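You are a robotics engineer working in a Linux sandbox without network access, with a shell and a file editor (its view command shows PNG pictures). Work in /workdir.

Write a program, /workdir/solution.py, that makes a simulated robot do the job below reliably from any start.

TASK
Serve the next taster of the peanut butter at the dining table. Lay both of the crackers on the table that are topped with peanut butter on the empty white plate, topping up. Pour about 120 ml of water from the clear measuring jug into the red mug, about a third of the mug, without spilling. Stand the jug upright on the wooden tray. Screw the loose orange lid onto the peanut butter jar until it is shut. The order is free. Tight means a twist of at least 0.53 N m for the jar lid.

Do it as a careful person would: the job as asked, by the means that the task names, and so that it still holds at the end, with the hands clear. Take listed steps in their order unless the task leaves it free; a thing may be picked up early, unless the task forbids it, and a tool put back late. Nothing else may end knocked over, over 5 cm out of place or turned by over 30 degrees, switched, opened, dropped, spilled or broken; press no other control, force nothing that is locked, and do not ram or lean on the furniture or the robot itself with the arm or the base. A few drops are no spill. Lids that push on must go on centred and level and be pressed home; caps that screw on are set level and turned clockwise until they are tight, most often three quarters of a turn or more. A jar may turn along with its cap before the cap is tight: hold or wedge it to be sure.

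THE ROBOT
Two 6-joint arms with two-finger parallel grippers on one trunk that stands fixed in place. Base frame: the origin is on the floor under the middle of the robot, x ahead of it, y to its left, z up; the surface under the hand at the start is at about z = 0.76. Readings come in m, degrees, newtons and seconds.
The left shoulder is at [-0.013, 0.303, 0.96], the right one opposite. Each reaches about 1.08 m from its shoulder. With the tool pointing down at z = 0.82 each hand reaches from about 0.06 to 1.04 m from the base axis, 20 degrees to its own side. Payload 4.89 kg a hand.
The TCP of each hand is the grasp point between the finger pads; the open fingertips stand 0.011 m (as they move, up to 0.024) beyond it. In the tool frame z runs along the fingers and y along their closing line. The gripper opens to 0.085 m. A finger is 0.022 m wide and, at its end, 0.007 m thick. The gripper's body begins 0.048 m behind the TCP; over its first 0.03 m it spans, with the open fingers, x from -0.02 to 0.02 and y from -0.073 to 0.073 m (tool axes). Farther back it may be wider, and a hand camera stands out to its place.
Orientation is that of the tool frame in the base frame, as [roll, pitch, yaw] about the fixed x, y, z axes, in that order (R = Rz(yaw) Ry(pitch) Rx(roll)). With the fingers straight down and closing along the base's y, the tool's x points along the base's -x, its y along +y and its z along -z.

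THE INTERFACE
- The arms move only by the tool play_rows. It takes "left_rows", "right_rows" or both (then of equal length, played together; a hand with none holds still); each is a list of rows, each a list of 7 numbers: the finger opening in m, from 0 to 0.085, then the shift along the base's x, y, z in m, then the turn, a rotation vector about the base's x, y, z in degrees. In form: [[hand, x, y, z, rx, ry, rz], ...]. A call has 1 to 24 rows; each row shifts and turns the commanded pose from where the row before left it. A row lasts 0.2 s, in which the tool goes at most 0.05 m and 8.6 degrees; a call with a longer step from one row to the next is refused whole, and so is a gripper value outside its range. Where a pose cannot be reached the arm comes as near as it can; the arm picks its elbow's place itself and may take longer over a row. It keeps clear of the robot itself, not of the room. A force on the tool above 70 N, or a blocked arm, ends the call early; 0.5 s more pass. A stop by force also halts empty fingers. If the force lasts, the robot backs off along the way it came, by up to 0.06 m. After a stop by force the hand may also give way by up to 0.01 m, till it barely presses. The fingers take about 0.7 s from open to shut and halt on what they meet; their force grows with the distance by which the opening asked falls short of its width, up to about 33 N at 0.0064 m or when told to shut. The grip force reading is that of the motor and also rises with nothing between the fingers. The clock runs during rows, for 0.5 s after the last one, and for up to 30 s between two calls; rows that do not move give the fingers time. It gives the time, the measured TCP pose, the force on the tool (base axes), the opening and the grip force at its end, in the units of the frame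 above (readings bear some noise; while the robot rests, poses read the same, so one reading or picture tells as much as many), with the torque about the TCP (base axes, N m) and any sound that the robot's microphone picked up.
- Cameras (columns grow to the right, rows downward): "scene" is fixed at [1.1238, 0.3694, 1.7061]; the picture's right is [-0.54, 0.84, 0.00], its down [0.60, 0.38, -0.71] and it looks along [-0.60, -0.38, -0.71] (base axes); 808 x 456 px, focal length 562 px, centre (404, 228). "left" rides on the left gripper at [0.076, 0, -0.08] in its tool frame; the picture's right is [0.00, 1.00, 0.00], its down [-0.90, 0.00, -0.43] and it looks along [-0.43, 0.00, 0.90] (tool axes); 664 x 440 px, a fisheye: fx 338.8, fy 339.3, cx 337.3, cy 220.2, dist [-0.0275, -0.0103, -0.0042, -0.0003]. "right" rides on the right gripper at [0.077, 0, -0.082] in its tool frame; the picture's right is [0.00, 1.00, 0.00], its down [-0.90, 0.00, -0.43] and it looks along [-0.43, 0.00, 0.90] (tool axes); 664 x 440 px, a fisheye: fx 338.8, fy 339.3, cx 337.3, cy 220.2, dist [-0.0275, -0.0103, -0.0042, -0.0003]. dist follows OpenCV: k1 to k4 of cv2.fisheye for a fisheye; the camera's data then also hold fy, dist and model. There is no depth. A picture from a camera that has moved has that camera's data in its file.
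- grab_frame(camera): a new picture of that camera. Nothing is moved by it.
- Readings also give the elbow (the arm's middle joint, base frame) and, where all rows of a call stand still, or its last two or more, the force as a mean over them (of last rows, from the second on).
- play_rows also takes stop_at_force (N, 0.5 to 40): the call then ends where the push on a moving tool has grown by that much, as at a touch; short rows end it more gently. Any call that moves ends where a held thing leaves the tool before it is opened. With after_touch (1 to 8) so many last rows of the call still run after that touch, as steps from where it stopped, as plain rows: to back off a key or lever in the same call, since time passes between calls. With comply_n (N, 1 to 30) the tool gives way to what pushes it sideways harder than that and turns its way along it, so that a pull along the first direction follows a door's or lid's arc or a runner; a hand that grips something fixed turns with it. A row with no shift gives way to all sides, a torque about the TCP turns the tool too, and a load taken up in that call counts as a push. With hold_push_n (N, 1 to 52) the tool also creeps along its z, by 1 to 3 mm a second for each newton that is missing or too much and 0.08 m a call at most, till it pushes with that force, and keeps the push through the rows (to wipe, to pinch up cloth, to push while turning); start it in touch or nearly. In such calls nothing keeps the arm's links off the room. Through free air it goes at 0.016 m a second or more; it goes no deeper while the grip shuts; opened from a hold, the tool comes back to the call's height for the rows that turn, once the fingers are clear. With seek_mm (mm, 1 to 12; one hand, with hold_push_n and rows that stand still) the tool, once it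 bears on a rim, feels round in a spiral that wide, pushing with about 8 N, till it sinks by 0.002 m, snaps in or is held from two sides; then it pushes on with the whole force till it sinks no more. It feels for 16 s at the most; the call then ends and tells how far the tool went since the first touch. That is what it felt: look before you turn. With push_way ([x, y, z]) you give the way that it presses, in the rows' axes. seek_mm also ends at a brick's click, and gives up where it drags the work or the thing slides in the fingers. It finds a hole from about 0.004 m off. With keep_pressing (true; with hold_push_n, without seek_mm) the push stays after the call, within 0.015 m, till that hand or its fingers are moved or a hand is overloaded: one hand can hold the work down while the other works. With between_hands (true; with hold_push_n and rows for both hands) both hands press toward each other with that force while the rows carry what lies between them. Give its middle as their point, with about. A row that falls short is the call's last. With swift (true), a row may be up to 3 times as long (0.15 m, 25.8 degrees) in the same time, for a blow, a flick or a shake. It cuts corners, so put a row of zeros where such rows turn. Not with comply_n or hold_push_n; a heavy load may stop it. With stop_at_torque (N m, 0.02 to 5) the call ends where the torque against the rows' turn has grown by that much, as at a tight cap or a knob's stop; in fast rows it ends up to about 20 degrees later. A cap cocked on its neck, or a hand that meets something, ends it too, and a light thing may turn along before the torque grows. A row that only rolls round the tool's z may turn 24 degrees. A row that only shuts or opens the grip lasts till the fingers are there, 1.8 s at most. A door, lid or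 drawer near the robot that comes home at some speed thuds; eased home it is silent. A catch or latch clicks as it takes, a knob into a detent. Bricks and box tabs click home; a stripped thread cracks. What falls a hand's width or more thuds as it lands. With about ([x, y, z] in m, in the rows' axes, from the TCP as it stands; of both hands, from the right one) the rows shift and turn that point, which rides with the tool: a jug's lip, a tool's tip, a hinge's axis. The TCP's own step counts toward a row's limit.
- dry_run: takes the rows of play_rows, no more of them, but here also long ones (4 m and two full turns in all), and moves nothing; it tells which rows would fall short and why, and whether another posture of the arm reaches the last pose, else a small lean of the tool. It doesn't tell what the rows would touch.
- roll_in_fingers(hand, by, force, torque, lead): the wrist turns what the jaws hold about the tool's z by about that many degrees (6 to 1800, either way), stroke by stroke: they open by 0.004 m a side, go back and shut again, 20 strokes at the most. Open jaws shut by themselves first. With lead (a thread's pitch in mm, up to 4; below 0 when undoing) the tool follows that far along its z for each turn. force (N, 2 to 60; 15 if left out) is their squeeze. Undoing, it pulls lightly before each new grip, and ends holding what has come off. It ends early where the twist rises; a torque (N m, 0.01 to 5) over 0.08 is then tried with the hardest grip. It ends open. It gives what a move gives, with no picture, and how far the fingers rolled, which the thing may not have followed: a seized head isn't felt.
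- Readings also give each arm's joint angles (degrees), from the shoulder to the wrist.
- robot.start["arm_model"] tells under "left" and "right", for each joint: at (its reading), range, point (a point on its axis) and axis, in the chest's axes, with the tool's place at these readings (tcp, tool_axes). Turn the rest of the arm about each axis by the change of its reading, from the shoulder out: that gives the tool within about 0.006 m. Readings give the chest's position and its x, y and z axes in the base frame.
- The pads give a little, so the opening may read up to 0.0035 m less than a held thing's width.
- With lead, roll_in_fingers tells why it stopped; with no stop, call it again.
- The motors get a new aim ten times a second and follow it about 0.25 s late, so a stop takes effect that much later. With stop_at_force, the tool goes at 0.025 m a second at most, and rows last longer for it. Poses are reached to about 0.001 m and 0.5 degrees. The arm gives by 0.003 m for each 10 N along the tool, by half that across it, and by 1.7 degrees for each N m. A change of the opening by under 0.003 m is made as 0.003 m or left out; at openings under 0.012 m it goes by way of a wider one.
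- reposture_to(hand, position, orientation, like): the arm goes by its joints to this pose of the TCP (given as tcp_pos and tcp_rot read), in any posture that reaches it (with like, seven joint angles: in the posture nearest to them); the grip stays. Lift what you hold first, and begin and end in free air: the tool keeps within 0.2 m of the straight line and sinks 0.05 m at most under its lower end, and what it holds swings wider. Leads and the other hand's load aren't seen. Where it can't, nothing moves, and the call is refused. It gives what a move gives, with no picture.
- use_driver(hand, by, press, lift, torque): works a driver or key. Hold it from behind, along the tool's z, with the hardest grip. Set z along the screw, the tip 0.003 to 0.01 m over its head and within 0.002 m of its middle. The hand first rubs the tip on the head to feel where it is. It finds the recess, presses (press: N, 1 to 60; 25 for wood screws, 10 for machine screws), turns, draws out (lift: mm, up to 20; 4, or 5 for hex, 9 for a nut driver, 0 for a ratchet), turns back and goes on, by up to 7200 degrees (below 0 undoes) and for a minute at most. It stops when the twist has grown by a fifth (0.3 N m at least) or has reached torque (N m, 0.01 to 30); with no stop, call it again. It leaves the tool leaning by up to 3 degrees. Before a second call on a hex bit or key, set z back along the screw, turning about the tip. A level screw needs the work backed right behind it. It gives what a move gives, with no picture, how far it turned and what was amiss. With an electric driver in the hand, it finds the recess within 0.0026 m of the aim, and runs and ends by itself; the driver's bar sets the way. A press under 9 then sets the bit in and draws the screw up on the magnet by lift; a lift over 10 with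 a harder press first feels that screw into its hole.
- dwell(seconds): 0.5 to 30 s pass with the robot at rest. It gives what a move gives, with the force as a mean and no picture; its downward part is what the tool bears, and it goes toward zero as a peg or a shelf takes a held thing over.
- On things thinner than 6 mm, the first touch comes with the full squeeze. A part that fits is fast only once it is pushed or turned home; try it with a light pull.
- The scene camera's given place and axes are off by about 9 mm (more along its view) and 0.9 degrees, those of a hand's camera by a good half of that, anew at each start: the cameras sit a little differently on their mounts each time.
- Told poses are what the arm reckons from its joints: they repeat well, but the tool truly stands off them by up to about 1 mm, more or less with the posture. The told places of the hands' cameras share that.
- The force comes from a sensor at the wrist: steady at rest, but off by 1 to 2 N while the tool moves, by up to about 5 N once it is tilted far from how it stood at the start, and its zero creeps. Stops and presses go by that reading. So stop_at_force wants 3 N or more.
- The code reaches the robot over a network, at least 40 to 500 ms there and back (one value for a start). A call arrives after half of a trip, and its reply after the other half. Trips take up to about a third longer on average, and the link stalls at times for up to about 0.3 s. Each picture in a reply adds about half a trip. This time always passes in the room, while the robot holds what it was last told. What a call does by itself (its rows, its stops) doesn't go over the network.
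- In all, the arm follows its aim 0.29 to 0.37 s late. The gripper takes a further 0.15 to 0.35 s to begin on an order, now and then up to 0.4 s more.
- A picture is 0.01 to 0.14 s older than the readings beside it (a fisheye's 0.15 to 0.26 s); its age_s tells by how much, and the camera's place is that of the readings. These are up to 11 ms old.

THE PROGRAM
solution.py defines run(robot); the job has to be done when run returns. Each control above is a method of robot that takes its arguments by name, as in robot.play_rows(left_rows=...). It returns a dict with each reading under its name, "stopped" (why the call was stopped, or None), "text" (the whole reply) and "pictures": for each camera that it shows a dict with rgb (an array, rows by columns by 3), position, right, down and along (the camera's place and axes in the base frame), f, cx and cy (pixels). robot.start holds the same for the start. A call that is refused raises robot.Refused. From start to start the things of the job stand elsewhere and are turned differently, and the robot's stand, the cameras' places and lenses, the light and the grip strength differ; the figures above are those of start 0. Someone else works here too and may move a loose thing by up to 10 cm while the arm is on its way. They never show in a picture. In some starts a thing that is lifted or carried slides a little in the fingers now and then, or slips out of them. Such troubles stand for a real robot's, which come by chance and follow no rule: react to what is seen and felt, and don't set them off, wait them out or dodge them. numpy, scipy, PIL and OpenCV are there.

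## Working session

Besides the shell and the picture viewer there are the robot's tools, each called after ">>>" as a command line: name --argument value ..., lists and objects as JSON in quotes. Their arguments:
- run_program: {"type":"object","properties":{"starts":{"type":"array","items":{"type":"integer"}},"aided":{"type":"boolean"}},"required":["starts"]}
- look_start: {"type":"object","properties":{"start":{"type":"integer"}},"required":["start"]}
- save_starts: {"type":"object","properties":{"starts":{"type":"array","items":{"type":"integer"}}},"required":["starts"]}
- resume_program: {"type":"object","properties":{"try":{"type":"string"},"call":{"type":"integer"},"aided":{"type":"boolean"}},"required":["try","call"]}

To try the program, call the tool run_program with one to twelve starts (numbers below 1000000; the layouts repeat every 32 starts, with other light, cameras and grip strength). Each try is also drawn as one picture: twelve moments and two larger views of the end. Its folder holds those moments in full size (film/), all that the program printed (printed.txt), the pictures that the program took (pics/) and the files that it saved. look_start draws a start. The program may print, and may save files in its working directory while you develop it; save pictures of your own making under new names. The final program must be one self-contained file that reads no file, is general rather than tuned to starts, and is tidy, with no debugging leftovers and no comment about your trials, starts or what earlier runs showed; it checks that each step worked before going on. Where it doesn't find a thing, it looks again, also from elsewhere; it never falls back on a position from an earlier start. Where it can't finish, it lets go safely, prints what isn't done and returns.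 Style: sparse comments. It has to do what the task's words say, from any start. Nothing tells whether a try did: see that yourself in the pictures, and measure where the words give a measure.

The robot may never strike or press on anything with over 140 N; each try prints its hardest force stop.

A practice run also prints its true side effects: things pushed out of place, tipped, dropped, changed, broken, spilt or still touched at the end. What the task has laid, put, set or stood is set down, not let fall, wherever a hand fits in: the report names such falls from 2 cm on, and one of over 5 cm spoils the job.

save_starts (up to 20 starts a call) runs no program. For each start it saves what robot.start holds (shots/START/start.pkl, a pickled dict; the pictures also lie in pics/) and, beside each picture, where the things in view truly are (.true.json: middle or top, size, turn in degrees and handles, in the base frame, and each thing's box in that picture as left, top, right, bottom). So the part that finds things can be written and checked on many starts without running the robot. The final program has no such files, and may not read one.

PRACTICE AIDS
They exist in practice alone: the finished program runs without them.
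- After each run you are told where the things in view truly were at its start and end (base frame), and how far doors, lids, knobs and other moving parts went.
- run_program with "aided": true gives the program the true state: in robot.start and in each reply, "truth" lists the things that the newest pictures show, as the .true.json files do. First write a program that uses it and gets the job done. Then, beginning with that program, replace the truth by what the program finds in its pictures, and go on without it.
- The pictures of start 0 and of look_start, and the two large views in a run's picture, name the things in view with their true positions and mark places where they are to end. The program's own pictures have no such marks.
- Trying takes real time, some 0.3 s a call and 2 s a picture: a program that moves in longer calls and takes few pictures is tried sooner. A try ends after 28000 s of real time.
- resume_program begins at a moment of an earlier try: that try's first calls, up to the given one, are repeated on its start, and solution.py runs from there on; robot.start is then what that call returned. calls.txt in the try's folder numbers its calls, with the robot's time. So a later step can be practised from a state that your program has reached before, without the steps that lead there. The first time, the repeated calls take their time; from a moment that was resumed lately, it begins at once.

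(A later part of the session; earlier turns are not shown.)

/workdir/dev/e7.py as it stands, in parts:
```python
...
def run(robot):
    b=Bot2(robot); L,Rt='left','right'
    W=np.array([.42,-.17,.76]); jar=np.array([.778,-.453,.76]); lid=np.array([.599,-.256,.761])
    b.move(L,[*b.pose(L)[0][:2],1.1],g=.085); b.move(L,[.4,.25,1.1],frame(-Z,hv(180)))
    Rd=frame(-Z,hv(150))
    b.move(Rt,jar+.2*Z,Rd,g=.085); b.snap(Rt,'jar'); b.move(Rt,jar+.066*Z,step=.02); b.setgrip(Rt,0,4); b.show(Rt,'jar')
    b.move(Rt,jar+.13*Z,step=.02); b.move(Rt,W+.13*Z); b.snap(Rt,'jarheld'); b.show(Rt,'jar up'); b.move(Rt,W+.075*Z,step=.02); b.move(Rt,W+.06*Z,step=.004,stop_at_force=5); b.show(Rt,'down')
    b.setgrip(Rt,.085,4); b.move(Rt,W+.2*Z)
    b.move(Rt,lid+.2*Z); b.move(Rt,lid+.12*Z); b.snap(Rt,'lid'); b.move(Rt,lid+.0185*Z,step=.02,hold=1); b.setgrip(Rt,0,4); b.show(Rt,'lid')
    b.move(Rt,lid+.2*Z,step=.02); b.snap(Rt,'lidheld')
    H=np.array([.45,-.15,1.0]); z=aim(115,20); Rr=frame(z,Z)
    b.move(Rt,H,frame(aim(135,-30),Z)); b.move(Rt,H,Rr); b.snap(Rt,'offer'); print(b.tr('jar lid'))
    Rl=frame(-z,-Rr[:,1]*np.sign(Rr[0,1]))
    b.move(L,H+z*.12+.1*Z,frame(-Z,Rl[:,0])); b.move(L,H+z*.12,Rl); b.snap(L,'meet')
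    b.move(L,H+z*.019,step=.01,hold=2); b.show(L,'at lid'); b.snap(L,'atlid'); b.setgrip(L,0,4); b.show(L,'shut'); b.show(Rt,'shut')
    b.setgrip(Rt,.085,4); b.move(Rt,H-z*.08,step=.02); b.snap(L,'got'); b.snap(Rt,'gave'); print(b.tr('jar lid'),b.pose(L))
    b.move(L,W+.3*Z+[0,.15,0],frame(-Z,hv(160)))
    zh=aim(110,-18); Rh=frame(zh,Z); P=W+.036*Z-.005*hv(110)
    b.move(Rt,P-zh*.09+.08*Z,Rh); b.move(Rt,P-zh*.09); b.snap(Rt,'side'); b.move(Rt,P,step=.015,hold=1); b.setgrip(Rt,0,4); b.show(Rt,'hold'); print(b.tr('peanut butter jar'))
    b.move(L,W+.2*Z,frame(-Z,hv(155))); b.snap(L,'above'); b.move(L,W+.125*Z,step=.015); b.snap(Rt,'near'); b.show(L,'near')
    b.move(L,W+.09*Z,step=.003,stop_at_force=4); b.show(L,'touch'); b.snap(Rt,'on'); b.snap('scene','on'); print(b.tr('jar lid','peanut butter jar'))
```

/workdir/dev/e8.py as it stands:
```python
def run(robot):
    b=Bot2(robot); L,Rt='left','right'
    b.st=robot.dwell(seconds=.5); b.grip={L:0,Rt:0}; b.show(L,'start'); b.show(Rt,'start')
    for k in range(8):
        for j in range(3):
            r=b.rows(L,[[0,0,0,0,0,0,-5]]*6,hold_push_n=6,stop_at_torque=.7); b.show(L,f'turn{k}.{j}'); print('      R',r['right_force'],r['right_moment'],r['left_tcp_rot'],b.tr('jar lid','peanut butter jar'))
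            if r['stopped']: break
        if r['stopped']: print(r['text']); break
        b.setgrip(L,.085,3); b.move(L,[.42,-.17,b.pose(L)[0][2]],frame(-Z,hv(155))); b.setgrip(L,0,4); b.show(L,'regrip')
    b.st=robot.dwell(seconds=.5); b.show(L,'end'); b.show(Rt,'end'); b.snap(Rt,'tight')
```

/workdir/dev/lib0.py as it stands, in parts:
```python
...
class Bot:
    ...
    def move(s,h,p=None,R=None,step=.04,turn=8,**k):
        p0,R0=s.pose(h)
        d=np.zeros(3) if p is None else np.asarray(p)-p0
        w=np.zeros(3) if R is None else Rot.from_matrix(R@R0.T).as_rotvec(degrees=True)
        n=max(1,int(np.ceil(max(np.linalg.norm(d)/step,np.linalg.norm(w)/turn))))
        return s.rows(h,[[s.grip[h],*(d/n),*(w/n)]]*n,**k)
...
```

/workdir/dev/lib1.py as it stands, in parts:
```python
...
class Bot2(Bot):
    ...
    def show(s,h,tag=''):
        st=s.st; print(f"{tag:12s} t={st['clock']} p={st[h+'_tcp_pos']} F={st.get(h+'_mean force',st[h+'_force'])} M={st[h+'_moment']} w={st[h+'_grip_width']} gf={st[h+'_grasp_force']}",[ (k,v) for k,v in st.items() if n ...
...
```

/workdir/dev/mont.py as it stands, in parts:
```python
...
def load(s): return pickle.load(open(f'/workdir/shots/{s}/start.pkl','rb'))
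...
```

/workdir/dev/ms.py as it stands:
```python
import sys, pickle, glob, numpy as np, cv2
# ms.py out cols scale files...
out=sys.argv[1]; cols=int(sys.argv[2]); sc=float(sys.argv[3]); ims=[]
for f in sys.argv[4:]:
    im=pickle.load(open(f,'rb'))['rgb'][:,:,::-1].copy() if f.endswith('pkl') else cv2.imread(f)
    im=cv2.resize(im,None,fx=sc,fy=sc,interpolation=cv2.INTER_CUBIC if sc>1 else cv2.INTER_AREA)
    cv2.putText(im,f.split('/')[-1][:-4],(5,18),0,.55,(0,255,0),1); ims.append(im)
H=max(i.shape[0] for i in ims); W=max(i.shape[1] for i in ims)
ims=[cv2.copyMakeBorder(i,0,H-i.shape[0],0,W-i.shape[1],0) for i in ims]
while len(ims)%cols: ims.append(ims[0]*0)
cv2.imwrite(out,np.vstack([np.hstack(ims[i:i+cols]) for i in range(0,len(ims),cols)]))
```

View /workdir/runs/012_start0/film.png

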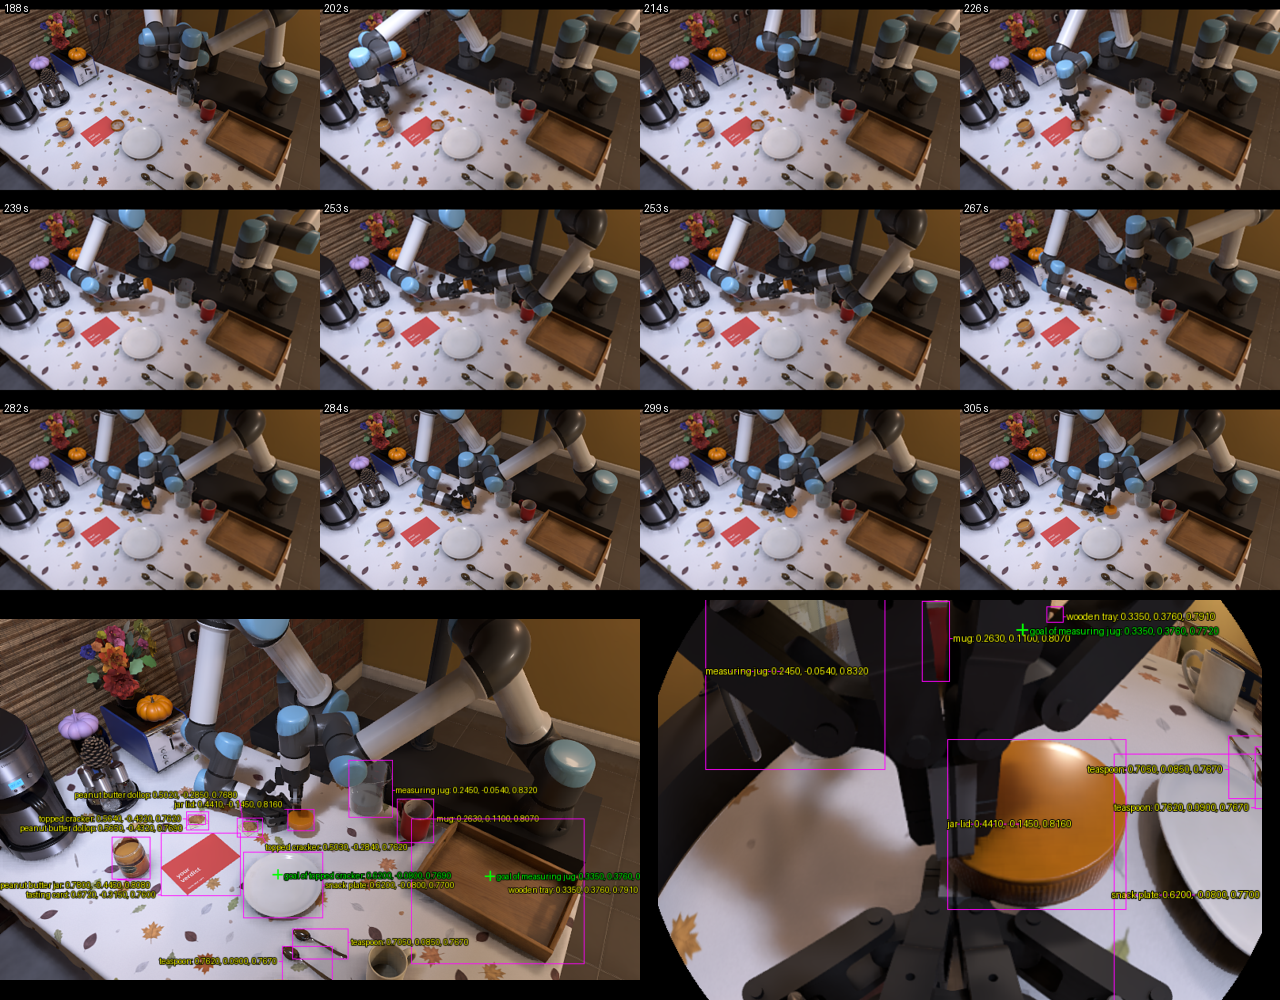

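```bash
cd /workdir
python3 - <<'E'
s=open('dev/e7.py').read()
s=s.replace("b.move(Rt,jar+.13*Z,step=.02); b.move(Rt,W+.13*Z);","b.move(Rt,jar+.13*Z,step=.02); b.show(Rt,'lifted'); b.move(Rt,W+.13*Z); b.show(Rt,'carried'); assert b.st['right_grip_width']>.06;")
import re
s=re.sub(r"b\.snap\((Rt|L),'(jar|jarheld|lid|lidheld|offer|meet|atlid|got|gave|side|above|near)'\);? ?","",s)
e=open('dev/e8.py').read().split('\n',3)[3]
open('dev/e9.py','w').write(s+e)
E
cat dev/lib0.py dev/kin.py dev/lib1.py dev/e9.py > solution.py; python3 -m py_compile solution.py
```

```text
(no output)
```

>>> resume_program --try "006_start0" --call 104 --aided true

```text
start 0: the program ran to its end; ended at 301 s after 55 calls; force stops 0; side effects: peanut jar was pushed out of place; peanut jar is still touched; peanut jar/cap is still touched; water jug was dropped, not set down; picture: runs/013_start0/film.png
truly, at the start (base frame, m): topped cracker middle [0.564, -0.432, 0.762], turned -31.0 degrees; snack plate middle [0.62, -0.08, 0.77], turned -180.0 degrees; topped cracker middle [0.503, -0.284, 0.762], turned 75.0 degrees; measuring jug middle [0.404, -0.119, 0.832], turned 58.0 degrees; mug middle [0.263, 0.11, 0.807], turned -115.0 degrees; wooden tray middle [0.335, 0.376, 0.791], turned -95.0 degrees; peanut butter jar middle [0.778, -0.453, 0.808], turned 126.0 degrees; mini pumpkin middle [0.39, -0.728, 0.957], turned -160.0 degrees; pine cone middle [0.629, -0.709, 0.943], turned -160.0 degrees; silk flower bunch middle [0.374, -0.855, 1.049], turned 180.0 degrees; pepper shaker cap middle [0.603, -0.682, 0.864], turned -180.0 degrees; frozen button middle [0.443, -0.674, 0.837], slid to -0.0 (shut 0.0, open 0.002); painted pumpkin middle [0.592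, -0.818, 0.983], turned 180.0 degrees; reheat button middle [0.443, -0.674, 0.813], slid to -0.0 (shut 0.0, open 0.002); salt shaker cap middle [0.663, -0.682, 0.864], turned -180.0 degrees; brew button middle [0.82, -0.662, 1.02], slid to -0.0 (shut 0.0, open 0.002)
truly, at the end (base frame, m): topped cracker middle [0.564, -0.432, 0.762], turned -31.0 degrees; snack plate middle [0.62, -0.08, 0.77], turned -180.0 degrees; topped cracker middle [0.503, -0.284, 0.762], turned 75.0 degrees; measuring jug middle [0.245, -0.062, 0.832], turned -94.0 degrees; mug middle [0.263, 0.11, 0.807], turned -115.0 degrees; wooden tray middle [0.335, 0.376, 0.791], turned -95.0 degrees; peanut butter jar middle [0.42, -0.171, 0.808], turned 125.0 degrees; jar lid middle [0.42, -0.171, 0.85], turned -41.0 degrees; peanut butter dollop middle [0.502, -0.285, 0.768]; tasting card middle [0.67, -0.318, 0.76], its own corners [[0.766, -0.271, 0.76], [0.597, -0.24, 0.76], [0.574, -0.364, 0.76], [0.743, -0.395, 0.76]], 100% lying open; peanut butter dollop middle [0.565, -0.432, 0.769]; teaspoon middle [0.705, 0.085, 0.767], turned -85.0 degrees; teaspoon middle [0.762, 0.09, 0.767], turned -92.0 degrees
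truly, parts that move: frozen button slides from 0 (shut) to 2 (open) mm: -0 at the start, -0 to -0 on the way, -0 at the end; reheat button slides from 0 (shut) to 2 (open) mm: -0 at the start, -0 to -0 on the way, -0 at the end; brew button slides from 0 (shut) to 2 (open) mm: -0 at the start, -0 to -0 on the way, -0 at the end; browning dial turns from 0 (shut) to 250 (open) degrees: 100 at the start, 100 to 100 on the way, 100 at the end
 [0.42, -0.171, 0.808], 126.0, 0), ('jar lid', [0.42, -0.171, 0.851], 70.0, 0)]
turn1.2      t=286.0 p=[0.4207, -0.17, 0.859] F=[1.2, 2.3, 7.1] M=[0.1, -0.01, 0.06] w=0.0722 gf=32.5 []
      R [-2.3, -1.1, -0.4] [-0.05, 0.07, -0.36] [-179.2, 0.0, 64.9] [('peanut butter jar', [0.42, -0.171, 0.808], 126.0, 0), ('jar lid', [0.42, -0.171, 0.851], 41.0, 0)]
regrip       t=292.8 p=[0.4198, -0.1702, 0.8568] F=[-0.26, -0.12, 0.95] M=[0.0, -0.07, 0.01] w=0.0733 gf=32.8 []
turn2.0      t=294.7 p=[0.4203, -0.17, 0.8564] F=[-1.2, 0.4, 4.9] M=[0.18, -0.15, 0.09] w=0.0733 gf=32.5 []
      R [-1.8, -2.6, -0.5] [-0.17, 0.09, -0.28] [179.7, 0.0, 124.9] [('peanut butter jar', [0.42, -0.171, 0.808], 126.0, 0), ('jar lid', [0.42, -0.171, 0.85], 11.0, 0)]
turn2.1      t=296.6 p=[0.4204, -0.17, 0.8564] F=[0.5, 1.9, 5.0] M=[0.02, -0.11, 0.08] w=0.0733 gf=32.7 []
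      R [-1.9, -1.3, -0.6] [-0.12, 0.01, -0.26] [179.5, 0.0, 95.1] [('peanut butter jar', [0.42, -0.171, 0.808], 126.0, 0), ('jar lid', [0.42, -0.171, 0.85], -19.0, 0)]
STOP stopped in row 5 (left hand): the torque grew by the amount asked; the commanded pose is n
turn2.2      t=298.7 p=[0.4206, -0.17, 0.8562] F=[0.6, 0.2, 1.0] M=[0.04, 0.01, -0.21] w=0.0733 gf=32.4 []
      R [-2.8, -0.5, -0.5] [-0.1, -0.05, 0.02] [179.6, 0.0, 73.6] [('peanut butter jar', [0.42, -0.171, 0.808], 125.0, 0), ('jar lid', [0.42, -0.171, 0.85], -41.0, 0)]
clock: 298.7
left_tcp_pos: [0.4206, -0.17, 0.8562]
left_tcp_rot: [179.6, 0.0, 73.6]
left_force: [0.6, 0.2, 1.0]
left_moment: [0.04, 0.01, -0.21]
left_grip_width: 0.0733
left_grasp_force: 32.4
left_joint angles: [47.5, 35.3, 0.0, 87.0, 122.7, 90.2, -59.0]
left_elbow: [0.2211, 0.2339, 1.3072]
right_tcp_pos: [0.4217, -0.1757, 0.7965]
right_tcp_rot: [-179.1, -72.0, 108.4]
right_force: [-2.8, -0.5, -0.5]
right_moment: [-0.1, -0.05, 0.02]
right_grip_width: 0.0707
right_grasp_force: 32.4
right_joint angles: [-14.2, 31.6, 0.0, 126.8, 98.9, 37.6, 25.2]
right_elbow: [0.2781, -0.4682, 1.322]
left joints allow a turn about the tool's z of: [110.0, -230.0]
chest position: [0.0001, -0.0001, 0.9601]
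chest axes: [[1.0, 0.0001, -0.0001], [-0.0001, 1.0, 0.0], [0.0001, 0.0, 1.0]]
stopped in row 5 (left hand): the torque grew by the amount asked; the commanded pose is now the measured one
end          t=299.8 p=[0.4205, -0.1701, 0.8562] F=[0.02, -0.14, 1.13] M=[-0.01, -0.34, -0.58] w=0.0733 gf=32.8 []
end          t=299.8 p=[0.4216, -0.1759, 0.7965] F=[-2.42, -0.9, 0.9] M=[-0.17, 0.24, 0.3] w=0.0707 gf=32.4 []
```

```bash
cd /workdir; cut -c1-230 runs/013_start0/printed.txt | head -42; ls runs/013_start0/ runs/013_start0/film; grep -n "" runs/006_start0/printed.txt | tail -5 | cut -c1-250
```

```text
jar          t=208.0 p=[0.778, -0.4524, 0.8261] F=[0.29, -0.26, 1.05] M=[0.02, 0.04, 0.01] w=0.0703 gf=32.6 []
lifted       t=209.7 p=[0.7778, -0.4531, 0.89] F=[0.5, -1.0, -2.7] M=[0.15, 0.06, -0.01] w=0.0703 gf=32.5 []
carried      t=212.9 p=[0.4198, -0.1693, 0.89] F=[-0.1, -0.8, -2.3] M=[0.14, -0.03, 0.0] w=0.0703 gf=32.9 []
jar up       t=212.9 p=[0.4198, -0.1693, 0.89] F=[-0.1, -0.8, -2.3] M=[0.14, -0.03, 0.0] w=0.0703 gf=32.9 []
STOP stopped in row 4 (right hand): the force on the tool changed by as much as was asked; the 
down         t=215.8 p=[0.42, -0.1706, 0.8259] F=[0.4, 0.1, -1.7] M=[0.01, 0.05, 0.02] w=0.0703 gf=33.1 []
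lid          t=226.9 p=[0.599, -0.255, 0.7794] F=[0.26, -0.38, 1.02] M=[0.06, 0.02, 0.02] w=0.0722 gf=32.5 []
[('jar lid', [0.446, -0.143, 1.003], -119.0, 71)]
at lid       t=242.3 p=[0.4423, -0.1329, 1.0058] F=[1.86, -0.99, 1.59] M=[0.16, 0.29, -0.12] w=0.0851 gf=0.0 []
shut         t=244.4 p=[0.4427, -0.1332, 1.0063] F=[1.18, 0.02, 1.94] M=[0.45, 0.3, -0.3] w=0.0733 gf=32.8 []
shut         t=244.4 p=[0.45, -0.1511, 0.9995] F=[-4.31, -1.11, -2.44] M=[-0.22, 0.36, -0.38] w=0.0718 gf=30.4 []
[('jar lid', [0.446, -0.143, 1.002], -119.0, 71)] (array([ 0.4426, -0.1335,  1.0063]), array([[-0.9085, -0.1445,  0.3921],
       [-0.4179,  0.3064, -0.8553],
       [ 0.0035, -0.9409, -0.3387]]))
hold         t=258.3 p=[0.4223, -0.1754, 0.7965] F=[-2.2, -0.8, -0.09] M=[-0.11, -0.1, -0.26] w=0.0707 gf=32.3 []
[('peanut butter jar', [0.42, -0.171, 0.808], 126.0, 0)]
near         t=261.8 p=[0.4207, -0.1702, 0.8852] F=[-0.1, 0.4, 0.9] M=[-0.06, -0.01, 0.01] w=0.0733 gf=32.5 []
STOP stopped in row 9 (left hand): the force on the tool changed by as much as was asked; the c
touch        t=264.3 p=[0.4203, -0.17, 0.8639] F=[0.4, -0.2, 0.7] M=[0.04, -0.05, 0.04] w=0.0733 gf=32.2 []
[('peanut butter jar', [0.42, -0.171, 0.808], 126.0, 1), ('jar lid', [0.42, -0.17, 0.853], -139.0, 1)]
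turn0.0      t=269.0 p=[0.4205, -0.1701, 0.8635] F=[0.5, -1.3, 4.7] M=[0.2, -0.21, 0.09] w=0.0733 gf=32.9 []
      R [-2.3, -0.5, -0.6] [-0.13, 0.09, -0.34] [179.5, 0.1, 125.2] [('peanut butter jar', [0.42, -0.171, 0.808], 126.0, 0), ('jar lid', [0.42, -0.17, 0.852], -170.0, 0)]
turn0.1      t=270.9 p=[0.4205, -0.1702, 0.863] F=[0.2, -0.4, 5.0] M=[0.02, -0.12, 0.08] w=0.0733 gf=33.2 []
      R [-2.0, 0.4, -0.7] [-0.01, 0.1, -0.34] [179.3, 0.2, 95.1] [('peanut butter jar', [0.42, -0.171, 0.808], 126.0, 0), ('jar lid', [0.42, -0.17, 0.852], 160.0, 0)]
turn0.2      t=272.8 p=[0.4205, -0.1706, 0.8625] F=[-0.3, -1.1, 5.5] M=[-0.02, -0.41, 0.09] w=0.0733 gf=33.4 []
      R [-2.7, -1.2, 0.6] [-0.02, 0.14, -0.36] [179.3, 0.0, 65.3] [('peanut butter jar', [0.42, -0.171, 0.808], 126.0, 0), ('jar lid', [0.42, -0.171, 0.851], 130.0, 0)]
regrip       t=280.2 p=[0.42, -0.1699, 0.86] F=[-0.25, -0.12, 0.91] M=[0.03, -0.03, 0.02] w=0.0722 gf=31.9 []
turn1.0      t=282.1 p=[0.4204, -0.1698, 0.8596] F=[-1.1, 1.1, 5.3] M=[0.04, 0.05, 0.09] w=0.0722 gf=32.4 []
      R [-2.0, -0.1, 0.0] [-0.14, 0.01, -0.41] [-179.4, 0.1, 125.0] [('peanut butter jar', [0.42, -0.171, 0.808], 126.0, 0), ('jar lid', [0.42, -0.171, 0.851], 101.0, 0)]
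turn1.1      t=284.1 p=[0.4204, -0.1699, 0.8594] F=[1.2, 0.2, 4.8] M=[0.06, 0.31, 0.08] w=0.0722 gf=32.3 []
      R [-3.4, -0.6, 2.3] [-0.17, -0.33, -0.39] [-179.4, 0.0, 94.7] [('peanut butter jar', [0.42, -0.171, 0.808], 126.0, 0), ('jar lid', [0.42, -0.171, 0.851], 70.0, 0)]
turn1.2      t=286.0 p=[0.4207, -0.17, 0.859] F=[1.2, 2.3, 7.1] M=[0.1, -0.01, 0.06] w=0.0722 gf=32.5 []
      R [-2.3, -1.1, -0.4] [-0.05, 0.07, -0.36] [-179.2, 0.0, 64.9] [('peanut butter jar', [0.42, -0.171, 0.808], 126.0, 0), ('jar lid', [0.42, -0.171, 0.851], 41.0, 0)]
regrip       t=292.8 p=[0.4198, -0.1702, 0.8568] F=[-0.26, -0.12, 0.95] M=[0.0, -0.07, 0.01] w=0.0733 gf=32.8 []
turn2.0      t=294.7 p=[0.4203, -0.17, 0.8564] F=[-1.2, 0.4, 4.9] M=[0.18, -0.15, 0.09] w=0.0733 gf=32.5 []
      R [-1.8, -2.6, -0.5] [-0.17, 0.09, -0.28] [179.7, 0.0, 124.9] [('peanut butter jar', [0.42, -0.171, 0.808], 126.0, 0), ('jar lid', [0.42, -0.171, 0.85], 11.0, 0)]
turn2.1      t=296.6 p=[0.4204, -0.17, 0.8564] F=[0.5, 1.9, 5.0] M=[0.02, -0.11, 0.08] w=0.0733 gf=32.7 []
      R [-1.9, -1.3, -0.6] [-0.12, 0.01, -0.26] [179.5, 0.0, 95.1] [('peanut butter jar', [0.42, -0.171, 0.808], 126.0, 0), ('jar lid', [0.42, -0.171, 0.85], -19.0, 0)]
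STOP stopped in row 5 (left hand): the torque grew by the amount asked; the commanded pose is n
turn2.2      t=298.7 p=[0.4206, -0.17, 0.8562] F=[0.6, 0.2, 1.0] M=[0.04, 0.01, -0.21] w=0.0733 gf=32.4 []
      R [-2.8, -0.5, -0.5] [-0.1, -0.05, 0.02] [179.6, 0.0, 73.6] [('peanut butter jar', [0.42, -0.171, 0.808], 125.0, 0), ('jar lid', [0.42, -0.171, 0.85], -41.0, 0)]
clock: 298.7
runs/013_start0/:
calls.txt
film
film.png
pics
printed.txt
snap_01_right_on.pkl
snap_02_scene_on.pkl
snap_03_right_tight.pkl
solution.py

runs/013_start0/film:
00_188s.png
01_202s.png
02_213s.png
03_225s.png
04_239s.png
05_253s.png
06_253s.png
07_267s.png
08_267s.png
09_282s.png
10_299s.png
11_301s.png
55:post     t=174.6 rel=[ -1. -59.  59.] yaw=-97.0 tilt=1 F=[-0.4, -0.17, -3.84] w=0.0485 gf=32.2
56:post     t=177.3 rel=[ -1. -60.  59.] yaw=-97.0 tilt=1 F=[-0.5, -0.03, -3.94] w=0.0485 gf=31.6
57:post     t=180.1 rel=[ -1. -60.  59.] yaw=-97.0 tilt=1 F=[-0.56, 0.02, -3.8] w=0.0485 gf=32.1
58:REACH right hand out of reach, approached as far as the arm can row 5 (row 5: the arm would meet the other arm; short by 0.024 m and 0.0 degrees)
59:REACH right hand out of reach, approached as far as the arm can row 1 (row 1: the arm would meet the other arm; short by 0.035 m and 3.0 degrees)
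```

```bash
cd /workdir
ls runs/013_start0/pics | head; f=$(ls runs/013_start0/pics/*right*.json | tail -1); echo $f; head -c 900 $f; echo; python3 - <<'E'
import pickle,json
d=pickle.load(open('/workdir/runs/013_start0/snap_03_right_tight.pkl','rb'))
print({k:v for k,v in d.items() if k not in('rgb','state','truth')})
print(d['truth'][:3])
s=pickle.load(open('/workdir/shots/5/start.pkl','rb')); print(s.keys()); print(s['text'][-900:])
import numpy as np
for n in range(32):
    s=pickle.load(open(f'/workdir/shots/{n}/start.pkl','rb')); print(n,s['chest position'],s['right_tcp_pos'],s['left_tcp_pos'],np.round(s['right_joint angles'])[[0,6]],np.round(s['left_joint angles'])[[0,6]]) if n%3==2 else 0
E
df -h /workdir | tail -1; du -sh runs
```

```text
174_right.json
174_right.png
177_scene.json
177_scene.png
197_right.json
197_right.png
runs/013_start0/pics/197_right.json
{"position": [0.44, -0.227, 0.8944], "right": [0.9442, 0.3293, -0.0046], "down": [0.2234, -0.6507, -0.7256], "along": [-0.2419, 0.6842, -0.6881], "f": 338.8, "cx": 337.3, "cy": 220.2, "fy": 339.3, "dist": [-0.0275, -0.0103, -0.0042, -0.0003], "model": "fisheye", "age_s": 0.229}
{'position': array([ 0.44  , -0.227 ,  0.8944]), 'right': array([ 0.9442,  0.3293, -0.0046]), 'down': array([ 0.2234, -0.6507, -0.7256]), 'along': array([-0.2419,  0.6842, -0.6881]), 'f': 338.8, 'cx': 337.3, 'cy': 220.2, 'fy': 339.3, 'dist': array([-0.0275, -0.0103, -0.0042, -0.0003]), 'model': 'fisheye', 'age_s': 0.229, 'cam': 'right'}
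[{'name': 'topped cracker', 'centre': [0.564, -0.432, 0.762], 'size': [0.053, 0.053, 0.004], 'yaw': -31.0, 'tilt': 0, 'foot_top_z': [0.76, 0.764]}, {'name': 'snack plate', 'centre': [0.62, -0.08, 0.77], 'size': [0.2, 0.197, 0.02], 'yaw': -180.0, 'tilt': 0, 'foot_top_z': [0.76, 0.78]}, {'name': 'topped cracker', 'centre': [0.503, -0.284, 0.762], 'size': [0.053, 0.053, 0.004], 'yaw': 75.0, 'tilt': 0, 'foot_top_z': [0.76, 0.764]}]
dict_keys(['stopped', 'text', 'clock', 'left_tcp_pos', 'left_tcp_rot', 'left_force', 'left_moment', 'left_grip_width', 'left_grasp_force', 'left_joint angles', 'left_elbow', 'right_tcp_pos', 'right_tcp_rot', 'right_force', 'right_moment', 'right_grip_width', 'right_grasp_force', 'right_joint angles', 'right_elbow', 'chest position', 'chest axes', 'pictures', 'arm_model'])
clock: 0.0
left_tcp_pos: [0.5571, 0.0601, 1.0907]
left_tcp_rot: [-180.0, 0.0, 179.9]
left_force: [0.0, 0.0, 0.0]
left_moment: [0.0, 0.0, 0.0]
left_grip_width: 0.0851
left_grasp_force: 0.0
left_joint angles: [23.3, 14.8, 0.0, 80.8, 95.6, 90.0, 23.2]
left_elbow: [0.157, 0.371, 1.3711]
right_tcp_pos: [0.6349, -0.4823, 1.1179]
right_tcp_rot: [-179.9, -0.1, -179.8]
right_force: [0.0, 0.0, 0.0]
right_moment: [0.0, 0.0, 0.0]
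right_grip_width: 0.0851
right_grasp_force: 0.0
right_joint angles: [-19.5, 9.7, 0.0, 83.1, 92.7, 90.1, -19.7]
right_elbow: [0.129, -0.4369, 1.3791]
chest position: [-0.0001, 0.0002, 0.96]
chest axes: [[1.0, -0.0004, 0.0], [0.0004, 1.0, 0.0], [0.0, 0.0, 1.0]]
2 [0.0, 0.0, 0.9601] [0.5663, -0.5722, 1.1262] [0.388, 0.0028, 1.195] [-31. -31.] [37. 37.]
5 [-0.0001, 0.0002, 0.96] [0.6349, -0.4823, 1.1179] [0.5571, 0.0601, 1.0907] [-20. -20.] [23. 23.]
8 [-0.0001, -0.0001, 0.96] [0.5135, -0.3482, 1.1348] [0.5379, 0.1572, 1.1574] [-8. -8.] [15. 15.]
11 [-0.0003, -0.0, 0.9599] [0.4895, -0.3625, 1.1149] [0.5552, 0.0732, 1.0946] [-10. -10.] [22. 22.]
14 [0.0001, -0.0001, 0.9599] [0.6099, -0.3228, 1.1366] [0.5492, 0.1112, 1.0982] [-4. -4.] [19. 19.]
17 [-0.0001, 0.0, 0.96] [0.5295, -0.4283, 1.1413] [0.5496, 0.1091, 1.0938] [-18. -18.] [19. 19.]
20 [0.0, -0.0001, 0.9602] [0.4774, -0.5194, 1.1368] [0.4726, 0.043, 1.1602] [-32. -32.] [29. 29.]
23 [0.0001, 0.0, 0.96] [0.4784, -0.4529, 1.0931] [0.5579, 0.0536, 1.0871] [-23. -23.] [24. 24.]
26 [0.0001, -0.0, 0.9599] [0.4253, -0.4541, 1.1776] [0.5601, 0.0297, 1.0917] [-27. -27.] [26. 26.]
29 [-0.0002, -0.0, 0.9598] [0.5214, -0.5516, 1.134] [0.3879, 0.0031, 1.1851] [-32. -32.] [37. 37.]
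/dev/vda        252G  1.7G   80G   3% /
164M	runs
```

```bash
cd /workdir; python3 dev/ms.py out/a.png 3 0.8 shots/{1,14,23,24,27,31}/pics/000_scene.png
```

```text
(no output)
```

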